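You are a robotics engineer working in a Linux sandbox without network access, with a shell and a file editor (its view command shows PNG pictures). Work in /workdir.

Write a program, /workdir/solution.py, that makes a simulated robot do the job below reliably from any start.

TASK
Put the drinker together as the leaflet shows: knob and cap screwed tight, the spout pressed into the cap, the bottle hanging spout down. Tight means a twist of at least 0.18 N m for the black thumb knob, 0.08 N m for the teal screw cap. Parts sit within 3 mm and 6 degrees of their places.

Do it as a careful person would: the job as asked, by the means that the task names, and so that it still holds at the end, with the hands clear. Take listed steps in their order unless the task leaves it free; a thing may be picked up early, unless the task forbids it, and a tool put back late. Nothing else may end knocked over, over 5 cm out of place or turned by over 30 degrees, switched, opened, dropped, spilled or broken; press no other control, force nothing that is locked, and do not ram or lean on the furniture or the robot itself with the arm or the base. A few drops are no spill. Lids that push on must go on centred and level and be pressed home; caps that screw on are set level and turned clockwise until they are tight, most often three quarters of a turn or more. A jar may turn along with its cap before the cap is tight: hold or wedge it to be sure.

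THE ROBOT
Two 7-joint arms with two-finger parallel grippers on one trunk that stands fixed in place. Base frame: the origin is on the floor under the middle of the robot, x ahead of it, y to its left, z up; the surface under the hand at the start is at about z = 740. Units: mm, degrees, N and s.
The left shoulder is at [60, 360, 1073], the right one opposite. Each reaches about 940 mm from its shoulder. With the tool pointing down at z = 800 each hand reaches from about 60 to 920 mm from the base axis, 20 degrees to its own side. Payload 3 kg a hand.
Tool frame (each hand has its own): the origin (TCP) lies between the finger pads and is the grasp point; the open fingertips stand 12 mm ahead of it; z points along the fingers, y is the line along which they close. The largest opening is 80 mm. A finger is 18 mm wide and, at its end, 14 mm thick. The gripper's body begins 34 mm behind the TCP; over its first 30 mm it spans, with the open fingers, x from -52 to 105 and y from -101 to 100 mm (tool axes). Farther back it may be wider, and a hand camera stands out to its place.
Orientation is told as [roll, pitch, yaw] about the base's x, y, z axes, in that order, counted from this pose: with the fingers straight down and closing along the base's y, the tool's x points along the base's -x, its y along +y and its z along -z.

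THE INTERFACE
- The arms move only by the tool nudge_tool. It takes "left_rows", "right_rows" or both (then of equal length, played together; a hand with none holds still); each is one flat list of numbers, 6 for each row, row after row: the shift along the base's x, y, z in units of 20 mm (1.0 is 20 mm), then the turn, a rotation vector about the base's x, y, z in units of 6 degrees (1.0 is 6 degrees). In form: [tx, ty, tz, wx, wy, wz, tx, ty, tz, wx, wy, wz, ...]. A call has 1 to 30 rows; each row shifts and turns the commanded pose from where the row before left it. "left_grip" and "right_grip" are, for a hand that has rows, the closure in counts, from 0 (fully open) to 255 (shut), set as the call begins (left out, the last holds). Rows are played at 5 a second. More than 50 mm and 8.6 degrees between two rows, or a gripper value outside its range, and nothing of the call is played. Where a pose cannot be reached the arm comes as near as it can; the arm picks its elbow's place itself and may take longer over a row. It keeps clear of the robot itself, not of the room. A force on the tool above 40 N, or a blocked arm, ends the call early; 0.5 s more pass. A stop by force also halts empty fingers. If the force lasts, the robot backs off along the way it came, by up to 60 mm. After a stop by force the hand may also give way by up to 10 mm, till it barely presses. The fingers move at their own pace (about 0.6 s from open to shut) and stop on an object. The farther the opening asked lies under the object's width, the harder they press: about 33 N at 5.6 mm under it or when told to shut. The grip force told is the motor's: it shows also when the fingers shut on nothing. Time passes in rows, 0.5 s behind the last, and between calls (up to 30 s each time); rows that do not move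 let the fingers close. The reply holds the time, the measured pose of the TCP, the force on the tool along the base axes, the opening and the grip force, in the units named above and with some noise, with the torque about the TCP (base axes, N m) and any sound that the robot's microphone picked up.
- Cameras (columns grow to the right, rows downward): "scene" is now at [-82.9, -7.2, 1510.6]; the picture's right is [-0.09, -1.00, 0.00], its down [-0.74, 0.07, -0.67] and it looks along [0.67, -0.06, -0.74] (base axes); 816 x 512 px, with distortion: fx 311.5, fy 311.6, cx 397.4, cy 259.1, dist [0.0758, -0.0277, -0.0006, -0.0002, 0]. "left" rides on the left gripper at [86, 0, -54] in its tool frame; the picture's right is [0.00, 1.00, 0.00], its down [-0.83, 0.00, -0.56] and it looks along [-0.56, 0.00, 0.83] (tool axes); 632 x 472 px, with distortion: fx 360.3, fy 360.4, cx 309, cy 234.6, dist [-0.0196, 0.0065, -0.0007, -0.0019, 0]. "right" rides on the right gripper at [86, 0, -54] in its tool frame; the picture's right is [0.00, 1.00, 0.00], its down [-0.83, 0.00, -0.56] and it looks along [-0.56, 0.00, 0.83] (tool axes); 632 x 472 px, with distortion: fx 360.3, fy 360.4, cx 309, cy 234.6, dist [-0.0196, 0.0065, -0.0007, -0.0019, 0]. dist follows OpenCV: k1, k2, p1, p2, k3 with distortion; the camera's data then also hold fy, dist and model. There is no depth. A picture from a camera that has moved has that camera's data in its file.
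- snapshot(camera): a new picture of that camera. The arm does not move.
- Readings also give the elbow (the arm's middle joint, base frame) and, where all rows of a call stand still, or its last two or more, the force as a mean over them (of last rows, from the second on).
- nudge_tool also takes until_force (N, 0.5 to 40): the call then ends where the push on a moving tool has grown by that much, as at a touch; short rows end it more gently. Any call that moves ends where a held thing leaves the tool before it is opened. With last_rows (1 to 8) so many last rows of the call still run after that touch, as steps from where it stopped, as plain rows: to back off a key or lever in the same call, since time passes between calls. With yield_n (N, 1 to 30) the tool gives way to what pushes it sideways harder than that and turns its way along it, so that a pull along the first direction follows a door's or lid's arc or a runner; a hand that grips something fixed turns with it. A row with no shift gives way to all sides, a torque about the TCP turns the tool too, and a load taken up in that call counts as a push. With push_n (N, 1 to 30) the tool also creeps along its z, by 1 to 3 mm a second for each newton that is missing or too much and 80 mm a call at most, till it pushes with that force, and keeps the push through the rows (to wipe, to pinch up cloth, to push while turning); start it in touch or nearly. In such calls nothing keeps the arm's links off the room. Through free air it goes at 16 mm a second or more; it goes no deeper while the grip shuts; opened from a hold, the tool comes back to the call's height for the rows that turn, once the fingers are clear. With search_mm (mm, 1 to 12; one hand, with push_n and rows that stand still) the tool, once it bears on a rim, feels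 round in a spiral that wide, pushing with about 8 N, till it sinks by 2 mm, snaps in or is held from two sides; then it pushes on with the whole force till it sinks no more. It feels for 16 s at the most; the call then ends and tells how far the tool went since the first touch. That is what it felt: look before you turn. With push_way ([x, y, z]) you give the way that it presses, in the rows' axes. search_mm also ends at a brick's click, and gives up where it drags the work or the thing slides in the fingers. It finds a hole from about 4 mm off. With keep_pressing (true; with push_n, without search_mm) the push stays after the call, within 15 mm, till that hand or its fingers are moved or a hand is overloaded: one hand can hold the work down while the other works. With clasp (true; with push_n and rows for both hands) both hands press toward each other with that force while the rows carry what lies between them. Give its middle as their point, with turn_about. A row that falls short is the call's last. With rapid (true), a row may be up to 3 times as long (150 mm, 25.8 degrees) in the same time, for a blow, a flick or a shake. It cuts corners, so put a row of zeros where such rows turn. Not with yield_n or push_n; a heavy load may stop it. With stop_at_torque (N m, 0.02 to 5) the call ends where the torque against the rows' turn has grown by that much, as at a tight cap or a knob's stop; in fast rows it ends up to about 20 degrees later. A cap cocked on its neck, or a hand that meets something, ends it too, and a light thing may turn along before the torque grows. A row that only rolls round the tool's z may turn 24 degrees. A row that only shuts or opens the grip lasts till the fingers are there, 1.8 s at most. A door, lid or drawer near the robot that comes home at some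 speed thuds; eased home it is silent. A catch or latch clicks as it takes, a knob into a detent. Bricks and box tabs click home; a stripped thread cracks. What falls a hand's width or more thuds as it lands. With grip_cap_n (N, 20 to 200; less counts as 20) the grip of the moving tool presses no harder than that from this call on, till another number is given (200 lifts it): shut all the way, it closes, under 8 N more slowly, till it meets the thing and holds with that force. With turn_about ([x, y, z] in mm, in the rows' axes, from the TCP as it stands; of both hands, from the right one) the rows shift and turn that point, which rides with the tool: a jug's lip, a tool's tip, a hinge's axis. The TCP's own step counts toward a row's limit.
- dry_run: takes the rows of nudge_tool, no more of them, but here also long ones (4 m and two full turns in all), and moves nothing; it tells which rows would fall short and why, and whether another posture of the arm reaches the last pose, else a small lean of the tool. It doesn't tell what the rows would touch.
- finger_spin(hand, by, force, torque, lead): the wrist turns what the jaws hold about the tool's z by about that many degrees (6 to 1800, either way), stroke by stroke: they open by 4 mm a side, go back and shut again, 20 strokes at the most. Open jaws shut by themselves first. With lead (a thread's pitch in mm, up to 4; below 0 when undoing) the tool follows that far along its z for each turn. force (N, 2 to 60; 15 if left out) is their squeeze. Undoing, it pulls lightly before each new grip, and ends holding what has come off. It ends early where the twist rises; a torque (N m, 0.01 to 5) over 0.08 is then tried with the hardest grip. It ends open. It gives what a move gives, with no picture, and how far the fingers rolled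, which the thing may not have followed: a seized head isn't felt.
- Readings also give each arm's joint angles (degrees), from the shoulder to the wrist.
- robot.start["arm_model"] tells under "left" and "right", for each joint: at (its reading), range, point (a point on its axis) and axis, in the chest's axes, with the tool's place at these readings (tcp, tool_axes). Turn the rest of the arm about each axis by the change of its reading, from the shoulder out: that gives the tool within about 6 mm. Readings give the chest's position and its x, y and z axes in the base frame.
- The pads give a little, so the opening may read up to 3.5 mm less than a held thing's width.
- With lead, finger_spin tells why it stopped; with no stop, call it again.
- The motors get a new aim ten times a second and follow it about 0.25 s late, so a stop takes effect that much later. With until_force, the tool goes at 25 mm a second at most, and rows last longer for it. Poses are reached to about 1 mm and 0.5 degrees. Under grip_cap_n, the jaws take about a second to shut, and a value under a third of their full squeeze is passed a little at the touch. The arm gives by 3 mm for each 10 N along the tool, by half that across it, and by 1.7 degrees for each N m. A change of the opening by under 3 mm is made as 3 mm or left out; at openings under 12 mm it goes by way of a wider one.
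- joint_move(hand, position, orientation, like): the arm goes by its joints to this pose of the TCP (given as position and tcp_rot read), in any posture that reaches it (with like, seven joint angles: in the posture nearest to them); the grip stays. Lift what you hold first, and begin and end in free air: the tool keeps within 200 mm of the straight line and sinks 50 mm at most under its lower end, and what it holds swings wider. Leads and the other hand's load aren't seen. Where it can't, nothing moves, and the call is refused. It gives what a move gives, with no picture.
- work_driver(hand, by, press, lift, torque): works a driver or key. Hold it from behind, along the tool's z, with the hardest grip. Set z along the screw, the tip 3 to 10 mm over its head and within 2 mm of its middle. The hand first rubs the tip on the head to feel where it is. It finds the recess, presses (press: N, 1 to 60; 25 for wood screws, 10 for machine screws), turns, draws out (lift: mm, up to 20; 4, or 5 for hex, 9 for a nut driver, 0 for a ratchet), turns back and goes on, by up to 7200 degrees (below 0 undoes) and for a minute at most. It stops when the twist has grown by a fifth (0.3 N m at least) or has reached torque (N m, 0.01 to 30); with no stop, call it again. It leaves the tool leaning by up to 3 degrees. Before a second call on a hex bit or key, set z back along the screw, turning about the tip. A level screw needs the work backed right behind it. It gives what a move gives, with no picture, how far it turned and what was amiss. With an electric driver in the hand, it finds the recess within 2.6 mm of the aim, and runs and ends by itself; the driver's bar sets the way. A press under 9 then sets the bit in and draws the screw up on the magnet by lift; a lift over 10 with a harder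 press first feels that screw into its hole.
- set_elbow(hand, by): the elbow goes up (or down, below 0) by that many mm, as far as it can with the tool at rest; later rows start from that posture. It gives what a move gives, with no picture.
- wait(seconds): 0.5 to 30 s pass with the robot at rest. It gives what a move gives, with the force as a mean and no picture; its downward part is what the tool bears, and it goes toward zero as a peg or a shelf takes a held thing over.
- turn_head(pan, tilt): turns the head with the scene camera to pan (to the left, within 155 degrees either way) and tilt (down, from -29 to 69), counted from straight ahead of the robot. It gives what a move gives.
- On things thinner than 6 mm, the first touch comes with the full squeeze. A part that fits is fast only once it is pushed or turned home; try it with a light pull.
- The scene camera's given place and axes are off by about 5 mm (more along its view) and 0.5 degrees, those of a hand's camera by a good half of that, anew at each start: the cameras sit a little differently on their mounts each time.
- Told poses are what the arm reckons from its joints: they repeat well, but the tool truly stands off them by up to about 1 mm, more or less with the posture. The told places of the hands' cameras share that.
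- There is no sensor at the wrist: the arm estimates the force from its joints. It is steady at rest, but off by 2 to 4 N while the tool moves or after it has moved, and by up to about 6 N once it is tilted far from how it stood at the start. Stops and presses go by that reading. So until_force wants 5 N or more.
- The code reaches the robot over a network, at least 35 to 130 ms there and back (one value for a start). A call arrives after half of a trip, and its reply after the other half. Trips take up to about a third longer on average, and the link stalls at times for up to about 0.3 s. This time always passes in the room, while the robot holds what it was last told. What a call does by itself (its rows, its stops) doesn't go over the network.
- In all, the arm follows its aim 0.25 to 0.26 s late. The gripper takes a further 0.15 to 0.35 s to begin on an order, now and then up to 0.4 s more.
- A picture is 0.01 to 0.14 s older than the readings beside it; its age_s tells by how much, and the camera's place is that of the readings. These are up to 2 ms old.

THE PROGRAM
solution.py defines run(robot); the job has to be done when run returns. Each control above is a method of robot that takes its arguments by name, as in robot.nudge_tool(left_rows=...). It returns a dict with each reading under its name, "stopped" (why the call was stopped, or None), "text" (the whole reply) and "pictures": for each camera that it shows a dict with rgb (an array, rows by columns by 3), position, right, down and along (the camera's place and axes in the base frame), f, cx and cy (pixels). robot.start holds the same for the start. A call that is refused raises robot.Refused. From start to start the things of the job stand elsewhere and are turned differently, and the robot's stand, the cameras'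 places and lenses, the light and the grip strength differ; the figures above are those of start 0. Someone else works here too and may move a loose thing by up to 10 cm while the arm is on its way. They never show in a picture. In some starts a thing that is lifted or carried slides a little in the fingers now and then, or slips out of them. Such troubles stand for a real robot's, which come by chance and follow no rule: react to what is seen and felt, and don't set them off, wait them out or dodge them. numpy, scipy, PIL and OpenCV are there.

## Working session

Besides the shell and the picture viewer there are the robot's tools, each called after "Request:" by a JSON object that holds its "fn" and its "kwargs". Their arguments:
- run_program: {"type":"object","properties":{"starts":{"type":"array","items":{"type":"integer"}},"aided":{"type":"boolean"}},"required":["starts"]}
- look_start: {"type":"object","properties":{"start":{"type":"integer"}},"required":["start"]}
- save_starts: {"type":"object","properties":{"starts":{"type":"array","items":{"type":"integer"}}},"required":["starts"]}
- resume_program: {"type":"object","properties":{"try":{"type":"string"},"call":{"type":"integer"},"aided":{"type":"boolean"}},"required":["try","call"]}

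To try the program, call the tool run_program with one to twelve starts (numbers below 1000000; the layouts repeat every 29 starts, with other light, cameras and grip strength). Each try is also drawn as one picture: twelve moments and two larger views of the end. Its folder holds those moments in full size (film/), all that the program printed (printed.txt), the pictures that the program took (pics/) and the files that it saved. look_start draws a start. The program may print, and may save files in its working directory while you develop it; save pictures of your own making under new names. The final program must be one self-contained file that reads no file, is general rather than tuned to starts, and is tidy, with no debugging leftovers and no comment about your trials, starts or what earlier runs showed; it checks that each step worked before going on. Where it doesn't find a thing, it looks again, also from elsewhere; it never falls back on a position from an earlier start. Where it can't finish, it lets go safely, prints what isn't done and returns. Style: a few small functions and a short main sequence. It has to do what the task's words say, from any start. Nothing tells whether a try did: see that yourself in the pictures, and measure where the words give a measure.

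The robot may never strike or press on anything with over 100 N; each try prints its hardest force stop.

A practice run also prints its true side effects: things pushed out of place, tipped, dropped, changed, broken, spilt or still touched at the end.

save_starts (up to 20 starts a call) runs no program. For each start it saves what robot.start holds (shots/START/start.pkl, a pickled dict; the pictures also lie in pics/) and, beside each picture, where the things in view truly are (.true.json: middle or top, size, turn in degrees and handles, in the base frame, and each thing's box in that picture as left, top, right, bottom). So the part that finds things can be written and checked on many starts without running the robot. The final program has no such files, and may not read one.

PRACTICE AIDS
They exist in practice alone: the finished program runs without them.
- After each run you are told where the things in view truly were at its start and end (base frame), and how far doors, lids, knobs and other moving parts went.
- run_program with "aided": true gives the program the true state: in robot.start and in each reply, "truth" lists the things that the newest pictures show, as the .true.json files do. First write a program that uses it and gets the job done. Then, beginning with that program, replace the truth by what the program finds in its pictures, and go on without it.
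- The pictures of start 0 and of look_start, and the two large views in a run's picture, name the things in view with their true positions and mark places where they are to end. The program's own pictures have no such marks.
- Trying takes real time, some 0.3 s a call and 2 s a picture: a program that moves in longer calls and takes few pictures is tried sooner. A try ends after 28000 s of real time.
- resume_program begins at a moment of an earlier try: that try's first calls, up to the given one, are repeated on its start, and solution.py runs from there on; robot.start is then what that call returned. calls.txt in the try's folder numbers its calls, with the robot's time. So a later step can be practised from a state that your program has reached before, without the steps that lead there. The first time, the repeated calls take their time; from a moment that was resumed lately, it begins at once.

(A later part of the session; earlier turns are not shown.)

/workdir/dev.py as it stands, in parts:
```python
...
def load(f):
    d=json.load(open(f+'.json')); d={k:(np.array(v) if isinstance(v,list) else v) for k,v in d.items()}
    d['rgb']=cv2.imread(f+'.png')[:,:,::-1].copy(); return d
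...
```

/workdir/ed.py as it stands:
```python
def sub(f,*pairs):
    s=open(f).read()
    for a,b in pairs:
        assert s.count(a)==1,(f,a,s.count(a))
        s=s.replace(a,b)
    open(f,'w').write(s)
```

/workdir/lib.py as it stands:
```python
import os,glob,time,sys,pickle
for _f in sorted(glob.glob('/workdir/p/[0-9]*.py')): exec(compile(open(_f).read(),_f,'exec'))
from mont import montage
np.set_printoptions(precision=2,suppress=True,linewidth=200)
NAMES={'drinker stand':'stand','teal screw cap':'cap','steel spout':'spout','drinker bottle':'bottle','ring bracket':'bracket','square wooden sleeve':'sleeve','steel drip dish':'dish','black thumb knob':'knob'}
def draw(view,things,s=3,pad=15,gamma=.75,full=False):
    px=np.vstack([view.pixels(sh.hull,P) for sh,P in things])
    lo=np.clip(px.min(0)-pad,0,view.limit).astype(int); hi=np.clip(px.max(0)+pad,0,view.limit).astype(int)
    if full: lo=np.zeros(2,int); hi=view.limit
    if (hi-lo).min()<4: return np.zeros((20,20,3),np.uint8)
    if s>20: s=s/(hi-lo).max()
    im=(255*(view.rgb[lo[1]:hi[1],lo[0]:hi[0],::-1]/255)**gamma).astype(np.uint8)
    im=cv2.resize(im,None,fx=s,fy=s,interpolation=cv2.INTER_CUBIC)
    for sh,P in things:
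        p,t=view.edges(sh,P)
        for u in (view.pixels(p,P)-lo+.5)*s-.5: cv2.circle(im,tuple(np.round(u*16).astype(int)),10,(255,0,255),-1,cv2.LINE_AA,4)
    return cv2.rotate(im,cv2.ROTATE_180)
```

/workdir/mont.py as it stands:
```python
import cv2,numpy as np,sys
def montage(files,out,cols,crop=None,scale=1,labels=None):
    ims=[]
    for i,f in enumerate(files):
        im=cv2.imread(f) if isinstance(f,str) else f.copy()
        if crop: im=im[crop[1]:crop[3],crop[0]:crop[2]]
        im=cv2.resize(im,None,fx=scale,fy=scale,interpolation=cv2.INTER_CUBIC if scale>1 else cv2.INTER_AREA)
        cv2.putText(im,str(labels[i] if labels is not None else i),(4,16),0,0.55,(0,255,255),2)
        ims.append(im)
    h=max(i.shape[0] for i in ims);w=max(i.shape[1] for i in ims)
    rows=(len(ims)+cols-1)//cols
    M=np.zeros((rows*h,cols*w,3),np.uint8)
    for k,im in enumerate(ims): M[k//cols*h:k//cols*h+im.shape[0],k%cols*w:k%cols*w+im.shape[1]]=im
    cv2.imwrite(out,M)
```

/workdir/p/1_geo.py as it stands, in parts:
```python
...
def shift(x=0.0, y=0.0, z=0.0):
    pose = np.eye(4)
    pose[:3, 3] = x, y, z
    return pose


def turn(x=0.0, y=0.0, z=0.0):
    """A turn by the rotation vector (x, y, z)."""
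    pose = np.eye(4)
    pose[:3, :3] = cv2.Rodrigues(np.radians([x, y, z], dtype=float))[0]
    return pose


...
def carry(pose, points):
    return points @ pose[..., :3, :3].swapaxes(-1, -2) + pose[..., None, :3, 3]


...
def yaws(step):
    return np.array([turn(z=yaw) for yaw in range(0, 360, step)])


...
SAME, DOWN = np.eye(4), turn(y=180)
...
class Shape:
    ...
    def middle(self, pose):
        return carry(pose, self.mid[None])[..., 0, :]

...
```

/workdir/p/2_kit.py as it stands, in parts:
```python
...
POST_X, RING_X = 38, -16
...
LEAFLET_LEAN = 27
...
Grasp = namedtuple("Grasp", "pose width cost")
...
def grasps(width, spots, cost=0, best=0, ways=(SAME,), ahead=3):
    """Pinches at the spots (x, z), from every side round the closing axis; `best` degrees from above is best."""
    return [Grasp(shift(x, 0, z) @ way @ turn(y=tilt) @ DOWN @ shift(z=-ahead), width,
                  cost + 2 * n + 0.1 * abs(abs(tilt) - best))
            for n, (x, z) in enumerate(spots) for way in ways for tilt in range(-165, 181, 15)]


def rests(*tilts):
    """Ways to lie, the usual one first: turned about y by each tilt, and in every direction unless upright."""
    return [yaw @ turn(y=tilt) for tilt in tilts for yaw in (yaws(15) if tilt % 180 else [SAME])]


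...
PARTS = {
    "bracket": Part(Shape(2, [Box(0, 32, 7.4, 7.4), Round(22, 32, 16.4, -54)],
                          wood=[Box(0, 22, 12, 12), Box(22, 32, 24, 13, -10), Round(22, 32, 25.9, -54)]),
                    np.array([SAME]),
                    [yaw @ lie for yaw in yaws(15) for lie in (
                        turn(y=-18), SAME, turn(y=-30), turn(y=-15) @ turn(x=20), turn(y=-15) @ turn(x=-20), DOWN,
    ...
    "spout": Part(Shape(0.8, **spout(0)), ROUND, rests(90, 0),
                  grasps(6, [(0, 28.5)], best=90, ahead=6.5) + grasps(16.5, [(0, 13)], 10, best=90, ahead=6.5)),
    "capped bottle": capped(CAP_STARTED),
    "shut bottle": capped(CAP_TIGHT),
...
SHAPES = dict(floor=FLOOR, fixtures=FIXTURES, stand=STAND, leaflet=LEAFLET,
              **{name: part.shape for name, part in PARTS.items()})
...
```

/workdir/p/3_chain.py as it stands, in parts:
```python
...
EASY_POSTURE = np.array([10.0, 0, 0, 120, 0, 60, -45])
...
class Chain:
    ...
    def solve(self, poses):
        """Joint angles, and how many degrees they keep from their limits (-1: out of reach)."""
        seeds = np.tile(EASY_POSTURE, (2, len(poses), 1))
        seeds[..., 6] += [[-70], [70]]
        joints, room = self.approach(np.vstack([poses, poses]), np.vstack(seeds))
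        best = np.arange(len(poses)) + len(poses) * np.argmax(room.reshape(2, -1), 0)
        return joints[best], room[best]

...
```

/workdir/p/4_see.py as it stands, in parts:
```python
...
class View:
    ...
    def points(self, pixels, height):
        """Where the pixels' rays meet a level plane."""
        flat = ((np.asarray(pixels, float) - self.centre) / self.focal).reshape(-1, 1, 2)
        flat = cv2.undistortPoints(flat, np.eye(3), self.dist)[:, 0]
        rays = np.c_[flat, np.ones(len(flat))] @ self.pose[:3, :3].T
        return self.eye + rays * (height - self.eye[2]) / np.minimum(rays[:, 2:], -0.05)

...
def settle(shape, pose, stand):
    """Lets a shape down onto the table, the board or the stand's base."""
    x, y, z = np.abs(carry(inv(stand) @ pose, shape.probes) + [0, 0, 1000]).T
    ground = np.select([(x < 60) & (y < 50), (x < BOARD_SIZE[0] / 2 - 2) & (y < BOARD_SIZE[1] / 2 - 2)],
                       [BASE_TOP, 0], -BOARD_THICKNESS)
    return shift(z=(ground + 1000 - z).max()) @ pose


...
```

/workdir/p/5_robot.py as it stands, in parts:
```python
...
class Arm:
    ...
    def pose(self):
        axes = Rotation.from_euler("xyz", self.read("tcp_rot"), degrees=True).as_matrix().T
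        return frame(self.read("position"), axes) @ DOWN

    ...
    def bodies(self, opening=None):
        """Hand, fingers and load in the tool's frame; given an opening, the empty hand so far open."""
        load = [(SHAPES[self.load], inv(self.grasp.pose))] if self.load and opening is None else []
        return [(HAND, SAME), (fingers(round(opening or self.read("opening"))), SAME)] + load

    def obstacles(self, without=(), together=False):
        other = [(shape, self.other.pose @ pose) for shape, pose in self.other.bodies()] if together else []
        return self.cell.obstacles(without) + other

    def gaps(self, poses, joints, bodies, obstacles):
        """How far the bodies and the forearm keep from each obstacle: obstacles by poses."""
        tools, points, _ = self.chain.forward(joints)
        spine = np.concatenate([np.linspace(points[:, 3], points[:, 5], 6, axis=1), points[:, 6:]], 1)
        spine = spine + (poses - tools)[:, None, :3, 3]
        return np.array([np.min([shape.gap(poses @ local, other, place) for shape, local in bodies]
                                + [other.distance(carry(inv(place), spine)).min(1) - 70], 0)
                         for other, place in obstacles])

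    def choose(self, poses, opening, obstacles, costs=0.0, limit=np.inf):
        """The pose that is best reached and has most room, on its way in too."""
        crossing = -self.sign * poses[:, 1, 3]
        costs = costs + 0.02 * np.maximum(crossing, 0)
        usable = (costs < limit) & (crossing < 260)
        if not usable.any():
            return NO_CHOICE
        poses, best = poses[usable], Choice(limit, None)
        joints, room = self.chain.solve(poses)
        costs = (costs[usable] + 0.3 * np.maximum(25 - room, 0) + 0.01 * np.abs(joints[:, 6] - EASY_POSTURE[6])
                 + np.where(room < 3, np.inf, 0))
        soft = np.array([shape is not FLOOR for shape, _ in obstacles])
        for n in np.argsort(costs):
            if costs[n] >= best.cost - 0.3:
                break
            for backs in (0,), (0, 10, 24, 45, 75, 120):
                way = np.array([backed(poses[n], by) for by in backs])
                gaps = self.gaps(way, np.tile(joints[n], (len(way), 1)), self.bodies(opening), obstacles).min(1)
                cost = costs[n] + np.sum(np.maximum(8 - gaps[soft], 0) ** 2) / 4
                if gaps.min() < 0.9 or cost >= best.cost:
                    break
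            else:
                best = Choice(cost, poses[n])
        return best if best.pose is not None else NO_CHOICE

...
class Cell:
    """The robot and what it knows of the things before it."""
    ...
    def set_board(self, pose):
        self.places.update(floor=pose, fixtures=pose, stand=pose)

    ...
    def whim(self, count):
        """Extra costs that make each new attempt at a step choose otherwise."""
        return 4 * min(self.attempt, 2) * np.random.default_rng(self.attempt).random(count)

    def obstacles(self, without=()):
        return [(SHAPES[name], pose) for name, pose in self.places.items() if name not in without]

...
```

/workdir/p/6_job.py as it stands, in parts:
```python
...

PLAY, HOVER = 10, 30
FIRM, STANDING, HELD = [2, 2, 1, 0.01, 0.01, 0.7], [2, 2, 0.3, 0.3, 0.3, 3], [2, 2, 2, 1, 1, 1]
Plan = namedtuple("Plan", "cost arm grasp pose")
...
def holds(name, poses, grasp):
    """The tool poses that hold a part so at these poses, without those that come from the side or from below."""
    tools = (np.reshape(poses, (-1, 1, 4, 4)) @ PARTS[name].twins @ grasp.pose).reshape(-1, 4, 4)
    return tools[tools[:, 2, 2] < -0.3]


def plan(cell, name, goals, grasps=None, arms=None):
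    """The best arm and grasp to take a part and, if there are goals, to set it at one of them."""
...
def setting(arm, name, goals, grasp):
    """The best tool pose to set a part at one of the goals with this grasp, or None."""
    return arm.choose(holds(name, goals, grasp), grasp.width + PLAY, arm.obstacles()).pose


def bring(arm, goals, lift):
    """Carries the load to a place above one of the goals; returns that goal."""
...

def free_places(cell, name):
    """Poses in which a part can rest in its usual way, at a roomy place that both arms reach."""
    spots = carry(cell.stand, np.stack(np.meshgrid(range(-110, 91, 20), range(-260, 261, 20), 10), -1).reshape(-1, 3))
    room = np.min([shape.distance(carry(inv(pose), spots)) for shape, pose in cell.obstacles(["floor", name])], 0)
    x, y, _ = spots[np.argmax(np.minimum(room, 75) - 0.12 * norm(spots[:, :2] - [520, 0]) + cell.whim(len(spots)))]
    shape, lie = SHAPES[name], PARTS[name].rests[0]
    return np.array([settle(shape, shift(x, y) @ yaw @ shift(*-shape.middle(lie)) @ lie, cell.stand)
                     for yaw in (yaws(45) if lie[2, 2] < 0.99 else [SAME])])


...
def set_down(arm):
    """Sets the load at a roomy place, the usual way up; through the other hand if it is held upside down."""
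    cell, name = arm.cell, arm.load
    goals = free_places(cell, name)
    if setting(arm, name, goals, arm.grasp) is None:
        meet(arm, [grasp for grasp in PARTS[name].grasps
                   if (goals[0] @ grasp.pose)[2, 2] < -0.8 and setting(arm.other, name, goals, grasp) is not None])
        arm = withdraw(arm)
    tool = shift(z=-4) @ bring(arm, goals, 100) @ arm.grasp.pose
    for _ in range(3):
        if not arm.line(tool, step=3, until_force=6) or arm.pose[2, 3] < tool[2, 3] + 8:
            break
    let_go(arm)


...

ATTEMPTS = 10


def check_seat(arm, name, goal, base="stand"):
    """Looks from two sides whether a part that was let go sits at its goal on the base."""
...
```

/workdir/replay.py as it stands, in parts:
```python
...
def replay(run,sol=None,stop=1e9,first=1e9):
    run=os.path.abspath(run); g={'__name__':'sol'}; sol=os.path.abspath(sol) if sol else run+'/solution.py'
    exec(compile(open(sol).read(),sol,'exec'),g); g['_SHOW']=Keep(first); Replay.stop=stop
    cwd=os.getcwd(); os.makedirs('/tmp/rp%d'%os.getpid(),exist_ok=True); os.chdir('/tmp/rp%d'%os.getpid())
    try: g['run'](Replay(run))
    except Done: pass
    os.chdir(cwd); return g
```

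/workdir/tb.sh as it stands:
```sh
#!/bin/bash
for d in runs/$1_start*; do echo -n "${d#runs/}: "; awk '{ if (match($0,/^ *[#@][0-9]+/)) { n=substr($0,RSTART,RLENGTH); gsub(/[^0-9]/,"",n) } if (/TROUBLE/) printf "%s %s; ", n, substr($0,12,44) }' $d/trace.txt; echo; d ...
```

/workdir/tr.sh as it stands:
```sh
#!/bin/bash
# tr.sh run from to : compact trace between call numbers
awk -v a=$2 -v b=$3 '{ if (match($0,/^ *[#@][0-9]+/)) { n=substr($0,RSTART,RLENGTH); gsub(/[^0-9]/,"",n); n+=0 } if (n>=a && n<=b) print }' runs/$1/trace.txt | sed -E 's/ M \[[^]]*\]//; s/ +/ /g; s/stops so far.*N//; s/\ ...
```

```bash
cd /workdir && ./tb.sh 026 | cut -c1-200; grep -n "knob" runs/026_start117/trace.txt | head -20 | cut -c1-150;  grep -n "knob" runs/026_start116/trace.txt | head -40 | cut -c1-150
```

```text
026_start106: 348 the spout slipped out of the fingers; 365 there is no way to take the spout; 378 there is no way to take the spout; 391 there is no way to take the spout; 404 there is no way to take
026_start107: 160 the bracket slipped out of the fingers; 228 the knob slipped out of the fingers; 
026_start108: 190 joint_move was refused: it found no way ther; 
026_start112: 56 the dish is no longer where it was; 419 the spout slipped out of the fingers; 
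026_start114: 335 the spout does not snap in; 
026_start115: 
026_start116: 190 the other hand cannot take the knob; 191 joint_move was refused: it found no way ther; 207 the other hand cannot take the knob; 483 the spout cannot be taken the right way; 502 the s
026_start117: 205 the other hand cannot take the knob; 206 joint_move was refused: it found no way ther; 222 the other hand cannot take the knob; 223 joint_move was refused: it found no way ther; 239 
026_start118: 150 the sleeve does not sit well; 413 there is no way to take the spout; 426 there is no way to take the spout; 439 there is no way to take the spout; 452 there is no way to take the spo
026_start119: 
026_start89: 207 the knob is no longer where it was; 399 there is no way to take the spout; 412 there is no way to take the spout; 425 there is no way to take the spout; 438 there is no way to take th
026_start93: 340 there is no way to take the spout; 353 there is no way to take the spout; 366 there is no way to take the spout; 379 there is no way to take the spout; 392 there is no way to take the
14: @17 judge knob n12 v2 score 0.52 err [-0.7 -1.   1.8] tilt 0/0 at [619. -47. 765.] 1.7s
33: @44 judge knob n1 v2 score 0.57 err [ 0.2  0.  -0.2] tilt 2/0 at [619. -47. 765.] 0.1s
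47: @58 judge knob n1 v2 score 0.57 err [-0.5 -0.1  1.5] tilt 1/0 at [619. -47. 765.] 0.0s
84: @98 judge knob n1 v2 score 0.59 err [-0.1 -0.4  0.5] tilt 2/0 at [619. -47. 765.] 0.1s
121: @139 judge knob n1 v2 score 0.56 err [-0.   0.1  0.1] tilt 1/0 at [619. -47. 765.] 0.1s
160: @182 judge knob n1 v2 score 0.58 err [-0.1 -0.6  0.4] tilt 1/0 at [619. -47. 765.] 0.1s
166: @189 judge knob n13 v2 score 0.49 err [ 0.2 -0.1  0.5] tilt 0/0 at [619. -47. 765.] 1.0s
167: plan knob None 1.3s
168: plan knob left cost 19.0 w26 at [-0.8  0.  14.9] dir [ 0.3  0.  -1. ] 10.4s
173: @195 judge knob n1 v1 score 0.37 err [-0.2 -0.2  0.7] tilt 0/0 at [619. -47. 765.] 0.2s
178: @201 judge knob n0 v1 score 0.26 err [-0.7 -0.9  0.8] tilt 0/0 at [619. -47. 796.] 0.9s
179: in hand knob: origin [ 2.6  0.  13.7] change [-0.4  0.  -0.6] turn [-0.1 -0.1  0. ]
182: @205 judge knob n0 v1 score 0.34 err [ 0.   0.2 -0.4] tilt 105/105 at [ 493.  164. 1023.] 0.7s
183: in hand knob: origin [ 2.6  0.1 13.5] change [ 0.   0.1 -0.2] turn [ 0.   0.2 -0. ]
184:!! TROUBLE the other hand cannot take the knob
201: @222 judge knob n0 v1 score 0.52 err [-0.4 -0.  -0.3] tilt 75/75 at [ 493.  164. 1022.] 0.9s
202: in hand knob: origin [ 2.7  0.  13.4] change [ 0.1 -0.  -0.1] turn [ 0.   0.2 -0. ]
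203:!! TROUBLE the other hand cannot take the knob
220: @239 judge knob n0 v1 score 0.34 err [-0.2 -0.3 -0.3] tilt 105/105 at [ 493.  165. 1023.] 0.5s
221: in hand knob: origin [ 2.7  0.  13.4] change [ 0.1  0.  -0. ] turn [ 0.  -0.1 -0. ]
14: @17 judge knob n12 v2 score 0.47 err [-0.3 -1.3  0.3] tilt 0/0 at [688. -54. 765.] 0.7s
32: @44 judge knob n1 v2 score 0.49 err [ 0.1  0.1 -0.8] tilt 1/0 at [688. -54. 765.] 0.2s
69: @84 judge knob n1 v2 score 0.52 err [ 0.4  0.5 -1.1] tilt 1/0 at [688. -54. 765.] 0.3s
108: @127 judge knob n1 v2 score 0.51 err [ 0.1 -0.1 -0.5] tilt 1/0 at [688. -54. 765.] 0.2s
143: @167 judge knob n1 v2 score 0.51 err [ 0.1  0.2 -0.5] tilt 1/0 at [688. -54. 765.] 0.1s
149: @174 judge knob n15 v2 score 0.54 err [-0.1  0.   0.5] tilt 0/0 at [688. -54. 765.] 2.5s
150: plan knob None 2.2s
151: plan knob left cost 5.9 w26 at [ 0.8  0.  14.9] dir [-0.3  0.  -1. ] 4.9s
156: @180 judge knob n1 v1 score 0.44 err [-0.3  0.3  0.3] tilt 0/0 at [688. -54. 765.] 0.2s
161: @186 judge knob n0 v1 score 0.43 err [ 0.4  0.6 -0.1] tilt 0/0 at [688. -54. 796.] 0.7s
162: in hand knob: origin [-3.5 -0.  13.8] change [-0.3 -0.  -0.3] turn [0.  0.1 0. ]
165: @190 judge knob n0 v1 score 0.37 err [ 0.2  0.2 -0.3] tilt 76/75 at [ 543.  164. 1021.] 0.7s
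166: in hand knob: origin [-3.5  0.  13.9] change [0. 0. 0.] turn [0.  0.4 0. ]
167:!! TROUBLE the other hand cannot take the knob
184: @207 judge knob n0 v1 score 0.53 err [-0.2  0.3  0. ] tilt 105/105 at [ 543.  164. 1023.] 0.7s
185: in hand knob: origin [-3.5 -0.1 13.9] change [-0.  -0.1  0. ] turn [-0.1 -0.1 -0. ]
186:!! TROUBLE the other hand cannot take the knob
197: @220 judge knob n1 v2 score 0.27 err [-0.2 -0.4  0.7] tilt 3/0 at [483.  80. 765.] 0.1s
198: @220 judge knob n10 v2 score 0.26 err [ 350.4 -511.8  -16.6] tilt 0/0 at [483.  80. 765.] 0.6s
204: @227 judge knob n15 v2 score 0.57 err [-0.1  0.2  0. ] tilt 0/0 at [483.  80. 765.] 0.9s
208: @233 judge knob n1 v2 score 0.26 err [-0.3 -0.8  0.4] tilt 3/0 at [483.  80. 765.] 0.1s
209: @233 judge knob n7 v2 score 0.25 err [ 352.2 -511.4  -16.6] tilt 0/0 at [483.  80. 765.] 0.4s
215: @240 judge knob n14 v2 score 0.58 err [ 0.1 -0.   0.1] tilt 0/0 at [483.  80. 765.] 1.3s
216: plan knob right cost 7.0 w26 at [-0.  0. 15.] dir [ 0.  0. -1.] 0.5s
221: @246 judge knob n1 v1 score 0.47 err [ 0.1  0.3 -0. ] tilt 0/0 at [483.  80. 765.] 0.4s
226: @252 judge knob n0 v1 score 0.42 err [-0.1  0.6 -0.7] tilt 0/0 at [483.  80. 796.] 0.3s
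227: in hand knob: origin [-0.4  0.  14.1] change [-0.2  0.  -0.3] turn [ 0.  -0.4  0. ]
230: @256 judge knob n0 v1 score 0.45 err [-0.   1.1 -1.3] tilt 0/0 at [610. -40. 891.] 0.3s
231: in hand knob: origin [-0.4  0.1 14.1] change [ 0.   0.  -0.1] turn [ 0.  -0.3  0. ]
239: @266 judge knob n2 v2 score 0.34 err [-0.  -0.5  0.3] tilt 1/0 at [611. -40. 873.] 0.6s
240: plan knob right cost 4.5 w26 at [-0.  0. 15.] dir [ 0.  0. -1.] 0.5s
243: @270 judge knob n1 v1 score 0.46 err [ 0.1 -0.3  0. ] tilt 0/0 at [611. -40. 873.] 0.2s
255: @285 judge knob n2 v2 score 0.32 err [-0.1  0.2  0.5] tilt 1/0 at [611. -41. 867.] 0.4s
```

```bash
cd /workdir && ./tr.sh 026_start93 322 340 150; cat > t44.py <<'E'
import sys,numpy as np,gc
from replay import replay
g=replay('runs/'+sys.argv[1],None,int(sys.argv[2]))
cell=[o for o in gc.get_objects() if type(o).__name__=='Cell'][0]
globals().update({k:v for k,v in g.items() if not k.startswith('__')})
print([a.load for a in cell.arms], cell.places['spout'])
arm=[a for a in cell.arms if not a.load][0]
for grasp in sorted(PARTS['spout'].grasps,key=lambda g:g.cost)[:14]:
    t=holds('spout',cell.places['spout'],grasp)
    if not len(t): continue
    j,room=arm.chain.solve(t)
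    gaps=arm.gaps(t,j,arm.bodies(grasp.width+10),arm.obstacles())
    k=np.argmax(gaps.min(0))
    print(grasp.cost,grasp.width,grasp.pose[:3,2],len(t),'room',room,'j7',j[:,6],'gap',gaps.min(0),gaps.argmin(0))
print(list(cell.places))
E
OMP_NUM_THREADS=1 timeout 550 python3 t44.py 026_start93 340 & OMP_NUM_THREADS=1 timeout 550 python3 t44.py 026_start89 399 > /tmp/o89; wait; cat /tmp/o89
```

```text
 #322 finge r [441.7 4.5 1024.2] [-87.4 83.4 -177.5] F [1.8 -1.6 0.7] op 45.2 {'by': 1080, 'torque': 0.18, 'lead': 3} fingers rolled: 562.0 | strokes:
 #323 nudge r [441.7 4.4 1024.2] [-87.4 83.4 -177.5] F [1.9 -1.6 0.9] op 50.2 {'right_grip': 95} 
 #324 nudge r [441.5 -105.5 1024.1] [-87. 83.4 -177.2] F [3.6 -1. 0.1] op 50.2 
 #325 joint r [510.4 -269.8 1143.7] [0.1 22.1 0. ] F [0.6 0.3 -0.5] op 50.2 
 #328 joint l [410.4 149.2 973.1] [-60.6 10.4 -9.4] F [3. -0.2 2.6] op 40.9 
 #329 joint l [425.9 256.7 957.4] [-28.2 12.4 -5.2] F [0.2 -0.9 2. ] op 40.9 
 #330 joint l [473.1 355.4 991.5] [-0.1 -0.2 -0.2] F [0.5 -0.6 1.4] op 40.9 
 #331 joint l [472.7 354.9 971.4] [-0.2 -0.1 -0.2] F [1.2 -0.2 0.5] op 40.9 
 #332 joint r [510.8 -50.8 1143.6] [0.1 22.1 0. ] F [0.1 -1.5 0. ] op 50.2 
 @334 judge spout n1 v2 score 0.48 err [0.7 -0. -1.8] tilt 91/90 at [594. -93. 765.]
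 #335 joint r [577.9 -124.7 906.7] [-0.1 5. 60. ] F [0. -0.2 0.8] op 50.2 
 #338 joint r [628.3 -94.6 907.1] [-0.2 4.8 179.8] F [-0.1 -0.5 1.7] op 50.2 
 @340 judge spout n11 v2 score 0.51 err [0.2 -0.2 0.3] tilt 90/90 at [594. -93. 765.]
 plan spout None
 plan spout None
 plan spout None
!! TROUBLE there is no way to take the spout
Trouble: there is no way to take the spout
['shut bottle', None] [[ -0.   -0.3  -1.  613.8]
 [  0.   -1.    0.3 -99.5]
 [ -1.   -0.    0.  765.2]
 [  0.    0.    0.    1. ]]
0.0 6 [1. 0. 0.] 9 room [20.2 38.2 52.9 43.4 30.   0.   5.9 -1.  12.9] j7 [-128.1 -120.5 -116.6 -115.2 -117.2 -117.5 -100.4 -209.  -178. ] gap [ -7.   -2.2  -8.3 -17.9 -42.5 -42.8 -18.2  -9.9 -13.7] [7 0 3 0 0 0 0 6 6]
0.0 6 [-1.  0. -0.] 9 room [41.3 27.3 20.2 15.6 19.8 37.9 52.9 43.4 30.1] j7 [-67.8 -54.3 -32.2  -1.4  41.4  58.3  62.8  64.5  62.6] gap [-42.8 -18.2  -9.9 -13.7  -8.5  -2.2  -7.3 -17.9 -42.5] [0 0 6 6 6 0 0 0 0]
1.5 6 [1.  0.  0.3] 9 room [37.8 52.3 47.1 35.7 -1.  -1.  -1.  12.2 29.3] j7 [-147.7 -132.2 -124.4 -119.7 -124.2 -209.  -209.  -196.8 -170.5] gap [-15.6 -19.5 -23.6 -32.8 -46.1 -46.4 -23.3  -8.8 -11.9] [3 3 3 3 0 0 0 3 3]
1.5 6 [ 1.   0.  -0.3] 9 room [16.5 29.2 48.  48.6 38.4 -1.   8.5 10.  12.8] j7 [ -87.9 -101.3 -104.6 -107.8 -112.5 -209.   -49.7  -53.7  -68.3] gap [-33.  -21.5  -8.  -22.8 -46.  -46.2 -23.1 -34.9 -41.3] [6 6 0 0 0 0 0 6 6]
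1.5 6 [-1.   0.  -0.3] 9 room [27.2 21.8 12.9 12.  14.8 28.8 44.2 47.  38.4] j7 [-84.9 -75.6 -50.9 -17.7  90.3  78.1  74.8  72.   67.4] gap [-46.2 -23.1 -34.9 -41.3 -33.  -21.5  -8.  -22.8 -46. ] [0 0 6 6 6 6 0 0 0]
1.5 6 [-1.   0.   0.3] 9 room [49.6 37.4 30.  29.6 38.  52.3 47.1 35.7 -1. ] j7 [-54.3 -38.6 -17.    8.8  31.3  46.1  55.1  60.   55.8] gap [-46.4 -23.3  -9.1 -15.6 -10.5  -4.3  -8.  -23.  -46.1] [0 0 6 2 6 0 0 0 0]
3.0 6 [0.9 0.  0.5] 9 room [52.8 47.4 38.8 22.7 -1.  -1.   0.6 19.  38.4] j7 [-153.1 -139.  -128.3 -121.  -118.5 -209.  -208.4 -190.  -170.6] gap [-32.5 -36.8 -39.8 -39.8 -50.8 -51.  -29.9 -28.3 -30.2] [3 3 3 3 0 0 0 3 3]
3.0 6 [ 0.9  0.  -0.5] 9 room [20.1 28.4 45.2 51.9 43.8 -1.   0.  14.3 14.3] j7 [ -58.   -77.5  -88.4  -97.7 -105.8 -209.  -209.    -5.5  -33.1] gap [-58.3 -38.9 -17.2 -29.4 -50.7 -50.9 -35.  -53.7 -65.9] [6 6 6 0 0 0 6 6 6]
3.0 6 [-0.9  0.  -0.5] 9 room [ 1.8 -1.  14.4 11.4 -1.  17.1 28.6 36.8 43.8] j7 [-103.7  -93.8  -57.1  -22.4   68.   101.9   90.4   82.2   74.2] gap [-50.9 -34.5 -53.7 -65.9 -44.6 -38.9 -17.2 -29.4 -50.7] [0 6 6 6 6 6 6 0 0]
3.0 6 [-0.9  0.   0.5] 9 room [51.9 53.2 49.  50.3 52.8 47.4 38.8 22.7 -1. ] j7 [-44.2 -28.7 -10.4   8.8  26.9  41.   51.7  58.9  61.9] gap [-51.  -29.9  -8.5  -5.9  -3.6 -17.2 -33.7 -39.9 -50.8] [0 0 0 0 7 3 3 3 0]
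4.5 6 [0.7 0.  0.7] 9 room [43.2 37.3 26.5 -1.  -1.  -1.   7.1 22.9 39. ] j7 [-154.6 -140.7 -127.8 -115.5 -107.6 -209.  -201.9 -186.1 -170. ] gap [-40.  -39.1 -39.9 -43.7 -56.3 -56.5 -39.4 -38.3 -36.3] [3 3 3 3 0 0 3 3 3]
4.5 6 [ 0.7  0.  -0.7] 9 room [27.1 34.  45.7 53.5 47.4 -1.  -1.  16.  23.9] j7 [ -35.7  -56.8  -73.1  -86.   -97.4 -205.9   48.3   19.9   -9.8] gap [-60.1 -41.6 -25.  -37.2 -56.2 -56.3 -54.2 -68.1 -73.7] [6 6 6 0 0 0 5 6 2]
4.5 6 [-0.7  0.  -0.7] 9 room [-1.  -1.   7.   3.5  5.9 -1.  12.2 25.  36.4] j7 [-149.9 -125.4  -31.5  -21.     9.   119.   106.8   94.    82.6] gap [-56.3 -37.5 -68.1 -73.7 -60.1 -41.6 -25.  -37.2 -56.2] [0 0 6 2 6 6 6 0 0]
4.5 6 [-0.7  0.   0.7] 9 room [43.9 46.6 47.5 46.4 43.2 37.3 26.5 -1.  -1. ] j7 [-36.6 -22.   -6.2  10.   25.4  39.3  51.9  63.3  72.2] gap [-56.5 -37.6 -29.8 -33.5 -40.  -39.7 -39.9 -44.3 -56.3] [0 0 3 3 3 3 3 3 0]
['floor', 'fixtures', 'stand', 'leaflet', 'dish', 'sleeve', 'bracket', 'knob', 'spout']
Trouble: the knob is no longer where it was
Trouble: there is no way to take the spout
['shut bottle', None] [[ -0.   -1.   -0.2 452.9]
 [  0.   -0.2   1.  -38. ]
 [ -1.    0.    0.  765.4]
 [  0.    0.    0.    1. ]]
0.0 6 [1. 0. 0.] 9 room [12.7 32.9 53.5 51.3 39.5 25.4 24.2 14.3 11.7] j7 [-52.9 -70.7 -74.4 -75.7 -75.2  81.   67.6  38.8   1.1] gap [-15.8 -12.8 -36.5 -55.2 -43.  -42.9 -18.3  -7.4  -2.5] [6 6 6 6 0 0 0 0 0]
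0.0 6 [-1.  0. -0.] 9 room [25.2 24.1 14.4 12.1  0.1  9.9 13.5 14.8 14.3] j7 [ -99.5 -112.3 -141.3 -178.8  118.9  109.1  105.5  104.2  104.7] gap [-42.9 -18.3  -7.4  -2.5 -15.8 -12.8 -36.5 -55.2 -43. ] [0 0 0 0 6 6 6 6 0]
1.5 6 [1.  0.  0.3] 9 room [14.6 29.1 48.9 53.9 43.5  0.1  3.8 10.8 10.8] j7 [-112.3  -92.4  -86.5  -82.1  -77.4   95.3 -169.2   47.3 -144.8] gap [-15.8 -13.7 -32.4 -48.8 -46.5 -46.4 -23.3  -7.7  -4.6] [6 6 6 6 0 0 0 0 0]
1.5 6 [ 1.   0.  -0.3] 9 room [27.3 43.  57.3 47.8 35.1 40.3 31.6 23.7 21.6] j7 [-37.6 -55.4 -65.3 -71.2 -75.   66.6  50.2  25.4  -5.4] gap [-11.8 -11.  -25.4 -40.3 -46.5 -46.4 -23.3  -7.5  -3.6] [6 6 6 6 0 0 0 0 0]
1.5 6 [-1.   0.  -0.3] 9 room [40.3 31.3 23.7 21.7 -1.  -1.   4.4 10.3 14.1] j7 [-113.3 -129.6 -154.6 -185.3 -209.  -209.   114.6  108.7  104.9] gap [-46.4 -23.3  -7.5  -3.6 -11.8 -11.  -25.5 -40.4 -46.5] [0 0 0 0 6 6 6 6 0]
1.5 6 [-1.   0.   0.3] 9 room [ 0.1  1.4 10.9 13.2 14.7 29.1 25.6 21.2 16.5] j7 [ -84.2  -97.9 -132.9 -177.2   67.6   87.5   93.4   97.8  102.5] gap [-46.4 -23.3  -7.7  -4.6 -15.8 -13.7 -32.2 -48.7 -46.5] [0 0 0 0 6 6 6 6 0]
3.0 6 [0.9 0.  0.5] 9 room [23.1 32.4 48.5 55.4 46.7 -1.  -1.   6.5 18.2] j7 [-136.3 -113.3 -100.   -90.3  -81.7 -209.  -209.  -202.5 -166.1] gap [ -9.9 -11.2 -16.6 -30.  -51.2 -51.1 -29.9  -8.2  -5.3] [6 4 6 0 0 0 0 0 0]
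3.0 6 [ 0.9  0.  -0.5] 9 room [43.9 55.8 52.9 43.6 30.9 46.6 44.6 37.5 37.1] j7 [-29.6 -46.4 -59.1 -68.8 -76.9  55.7  38.2  16.5  -7.7] gap [ -1.   -6.2  -9.8 -30.  -51.2 -51.1 -29.9  -8.1  -5.2] [6 0 2 0 0 0 0 0 0]
3.0 6 [-0.9  0.  -0.5] 9 room [46.6 44.  37.4 21.4  0.  -1.  -1.   7.9 16. ] j7 [-124.3 -141.8 -163.6 -187.6 -209.  -209.  -209.   111.1  103. ] gap [-51.1 -29.9  -8.1  -5.2  -1.5  -6.2  -9.8 -30.  -51.2] [0 0 0 0 0 0 2 0 0]
3.0 6 [-0.9  0.   0.5] 9 room [-1.   2.1 18.9 18.3 23.1 32.4 39.  29.4 20.8] j7 [-58.2 -53.2 -22.7  13.9  43.7  66.7  80.   89.6  98.2] gap [-51.1 -29.9  -8.1  -5.2  -9.9 -11.2 -16.6 -30.  -51.2] [0 0 0 0 6 4 6 0 0]
4.5 6 [0.7 0.  0.7] 9 room [33.3 41.2 52.3 55.7 49.  -1.  -1.   6.4 30.2] j7 [-150.8 -129.6 -112.9  -99.4  -87.5 -209.  -209.  -202.6 -176.2] gap [-16.2 -19.  -18.7 -37.8 -56.7 -56.6 -37.7 -18.7 -19. ] [0 0 0 0 0 0 0 0 0]
4.5 6 [ 0.7  0.  -0.7] 9 room [57.8 53.6 47.4 39.2 28.  55.9 55.9 55.3 55.8] j7 [-25.4 -41.6 -55.6 -68.1 -80.3  47.7  30.8  12.2  -7.1] gap [ -1.7  -7.3 -14.5 -37.7 -56.6 -56.6 -37.7 -14.4  -6.3] [0 2 0 0 0 0 0 0 0]
4.5 6 [-0.7  0.  -0.7] 9 room [55.8 55.8 41.1 21.9  3.8 -1.  -1.   7.2 19.4] j7 [-132.5 -149.3 -167.9 -187.1 -205.2 -209.  -209.   111.8   99.6] gap [-56.6 -37.7 -18.6 -18.9 -16.2 -18.9 -18.6 -37.7 -56.6] [0 0 0 0 0 0 0 0 0]
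4.5 6 [-0.7  0.   0.7] 9 room [16.7 23.6 32.6 30.1 33.1 41.2 52.  38.5 26.6] j7 [-67.9 -46.9 -23.2   3.7  29.2  50.4  67.   80.5  92.4] gap [-56.6 -37.7 -14.5  -6.3  -1.7  -7.2 -16.1 -37.8 -56.7] [0 0 0 0 0 0 1 0 0]
['floor', 'fixtures', 'stand', 'leaflet', 'dish', 'sleeve', 'bracket', 'knob', 'spout']
```

```bash
cd /workdir && ls runs/026_start93/film runs/026_start115/film; python3 - <<'E'
from PIL import Image
import glob
for f in sorted(glob.glob('/workdir/runs/026_start115/film/*'))[:2]: print(f,Image.open(f).size)
E
```

```text
runs/026_start115/film:
00_0s.png
01_35s.png
02_71s.png
03_95s.png
04_125s.png
05_159s.png
06_217s.png
07_279s.png
08_394s.png
09_556s.png
10_786s.png
11_950s.png

runs/026_start93/film:
00_0s.png
01_36s.png
02_78s.png
03_104s.png
04_147s.png
05_186s.png
06_255s.png
07_318s.png
08_545s.png
09_688s.png
10_944s.png
11_1047s.png
/workdir/runs/026_start115/film/00_0s.png (640, 400)
/workdir/runs/026_start115/film/01_35s.png (640, 400)
```

View /workdir/runs/026_start115/film.png

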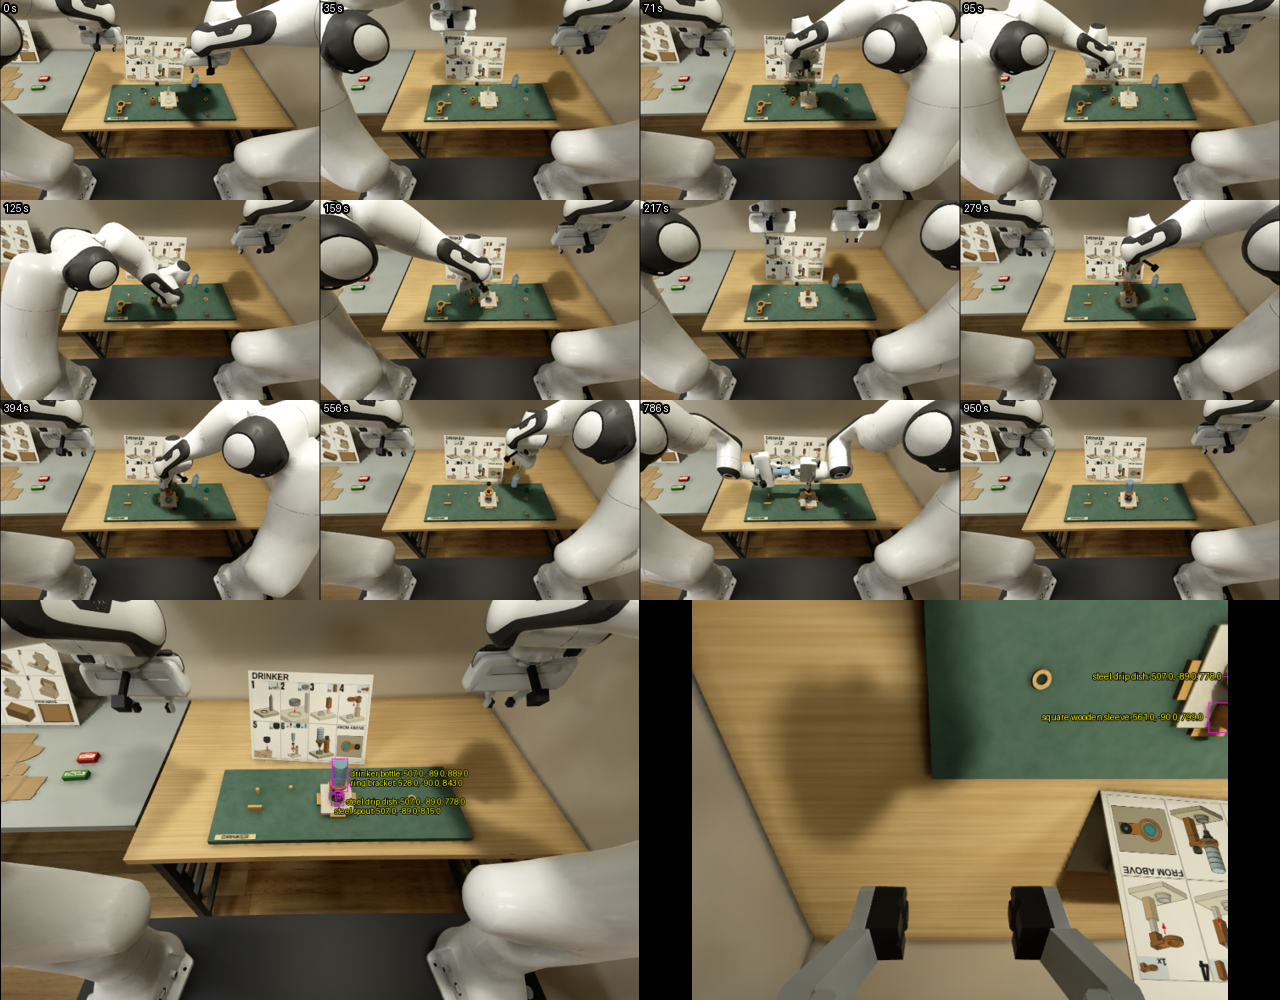

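```bash
cd /workdir && python3 - <<'E'
from ed import sub
sub('p/5_robot.py',
("""        spine = np.concatenate([np.linspace(points[:, 3], points[:, 5], 6, axis=1), points[:, 6:]], 1)
        spine = spine + (poses - tools)[:, None, :3, 3]
""","""        spine = np.linspace(points[:, 3], points[:, 5], 6, axis=1) + (poses - tools)[:, None, :3, 3]
"""),
("""        costs = (costs[usable] + 0.3 * np.maximum(25 - room, 0) + 0.01 * np.abs(joints[:, 6] - EASY_POSTURE[6])
                 + np.where(room < 3, np.inf, 0))
""","""        costs = costs[usable] + np.where(room < 3, np.inf, 0.3 * np.maximum(25 - room, 0)) + 0.01 * np.abs(joints[:, 6])
"""))
sub('p/2_kit.py',
("""                  grasps(6, [(0, 28.5)], best=90, ahead=6.5) + grasps(16.5, [(0, 13)], 10, best=90, ahead=6.5)),""",
"""                  grasps(6, [(0, 28.5)], best=90, ahead=6.5) + grasps(16.5, [(0, 13)], 10, best=90, ahead=6.5)
                  + [Grasp(shift(z=20.6) @ turn(x=way) @ shift(z=-6.5), 41.2, 12) for way in (90, -90)]),"""))
sub('p/6_job.py',
('''    """The best tool pose to set a part at one of the goals with this grasp, or None."""
    return arm.choose(holds(name, goals, grasp), grasp.width + PLAY, arm.obstacles()).pose
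''','''    """The best tool pose to set a part at one of the goals with this grasp, or None."""
    tools = shift(z=2) @ holds(name, goals, grasp)
    tool = arm.choose(tools, grasp.width + PLAY, arm.obstacles(), arm.cell.whim(len(tools))).pose
    return None if tool is None else shift(z=-2) @ tool
'''),
('''def free_places(cell, name):
    """Poses in which a part can rest in its usual way, at a roomy place that both arms reach."""
    spots = carry(cell.stand, np.stack(np.meshgrid(range(-110, 91, 20), range(-260, 261, 20), 10), -1).reshape(-1, 3))
''','''def free_places(cell, name, anyhow=False):
    """Poses in which a part can rest, in its usual way or anyhow, at a roomy place that both arms reach."""
    spots = np.stack(np.meshgrid(range(-110, 91, 20), np.r_[-300:-150:20, 160:301:20], 10), -1).reshape(-1, 3)
    spots = carry(cell.stand, spots)
'''),
('''    shape, lie = SHAPES[name], PARTS[name].rests[0]
    return np.array([settle(shape, shift(x, y) @ yaw @ shift(*-shape.middle(lie)) @ lie, cell.stand)
                     for yaw in (yaws(45) if lie[2, 2] < 0.99 else [SAME])])
''','''    shape, _, lies, _ = PARTS[name]
    return np.array([settle(shape, shift(*[x, y, 0] - shape.middle(lie)) @ lie, cell.stand)
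                     for lie in lies if anyhow or np.allclose(lie[2], lies[0][2])])
'''),
('''    """Sets the load at a roomy place, the usual way up; through the other hand if it is held upside down."""
    cell, name = arm.cell, arm.load
    goals = free_places(cell, name)
''','''    """Sets the load at a roomy place, the usual way up; through the other hand if it is held upside down."""
    cell, name = arm.cell, arm.load
    goals = free_places(cell, name, anyhow=cell.attempt > ATTEMPTS / 2)
'''),
("ATTEMPTS = 10\n\n\n",""),
("PLAY, HOVER = 10, 30\n","PLAY, HOVER, ATTEMPTS = 10, 30, 10\n"))
E
sed -n '/the job$/,+4p' p/6_job.py
cat > t45.py <<'E'
from lib import *
log=pickle.load(open('runs/026_start115/log.pkl','rb'))
class R: start=log[0][2]
cell=Cell(R); cell.set_board(shift(560,0,757)); S=cell.stand
name=sys.argv[1]; built=int(sys.argv[2])
cell.places['leaflet']=shift(760,0,740)@turn(y=LEAFLET_LEAN)
if built: cell.places.update(sleeve=S@shift(POST_X,0,14),bracket=S@shift(POST_X,0,70),knob2=S@shift(POST_X,0,102)); SHAPES['knob2']=SHAPES['knob']
for x in (130,110,90,60,30,0,-30,-60,-90,-110,-130):
    row=''
    for y in (0,-25,-50,-75,-100,-125):
        if abs(x)<80 and abs(y)<70: row+='  .'; continue
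        n=0; lies=[turn(z=a)@turn(y=90) for a in (0,45,90,135)] if name=='spout' else [SAME]
        for lie in lies:
            cell.places[name]=settle(SHAPES[name],S@shift(*[x,y,0]-SHAPES[name].middle(lie))@lie,S)
            n+=plan(cell,name,None,sorted(PARTS[name].grasps,key=lambda g:g.cost if g.width<40 else 0)[:18],[cell.arms[1]]).arm is None
        row+=f'{n:3d}'
    print(f'{x:5d}',row,flush=True)
E
OMP_NUM_THREADS=1 timeout 560 python3 t45.py spout 1 > /tmp/a1 & OMP_NUM_THREADS=1 timeout 560 python3 t45.py spout 0 > /tmp/a0; wait; paste /tmp/a0 /tmp/a1
```

```text
# ---------------------------------------------------------------- the job

def check_seat(arm, name, goal, base="stand"):
    """Looks from two sides whether a part that was let go sits at its goal on the base."""
    cell, shape, seat = arm.cell, SHAPES[name], inv(arm.cell.places[base]) @ goal
  130   2  0  0  0  0  0	  130   2  2  0  0  0  0
  110   0  0  0  0  0  0	  110   1  0  0  0  0  0
   90   3  2  1  0  0  0	   90   4  4  1  0  0  0
   60   .  .  .  1  0  0	   60   .  .  .  2  0  0
   30   .  .  .  3  0  0	   30   .  .  .  3  0  0
    0   .  .  .  3  0  0	    0   .  .  .  3  1  0
  -30   .  .  .  3  0  0	  -30   .  .  .  4  0  0
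  -60   .  .  .  1  0  0	  -60   .  .  .  1  0  0
  -90   3  3  0  0  0  0	  -90   3  3  1  0  0  0
 -110   0  0  0  0  0  0	 -110   0  0  0  0  0  0
 -130   0  0  0  0  0  0	 -130   0  0  0  0  0  0
```

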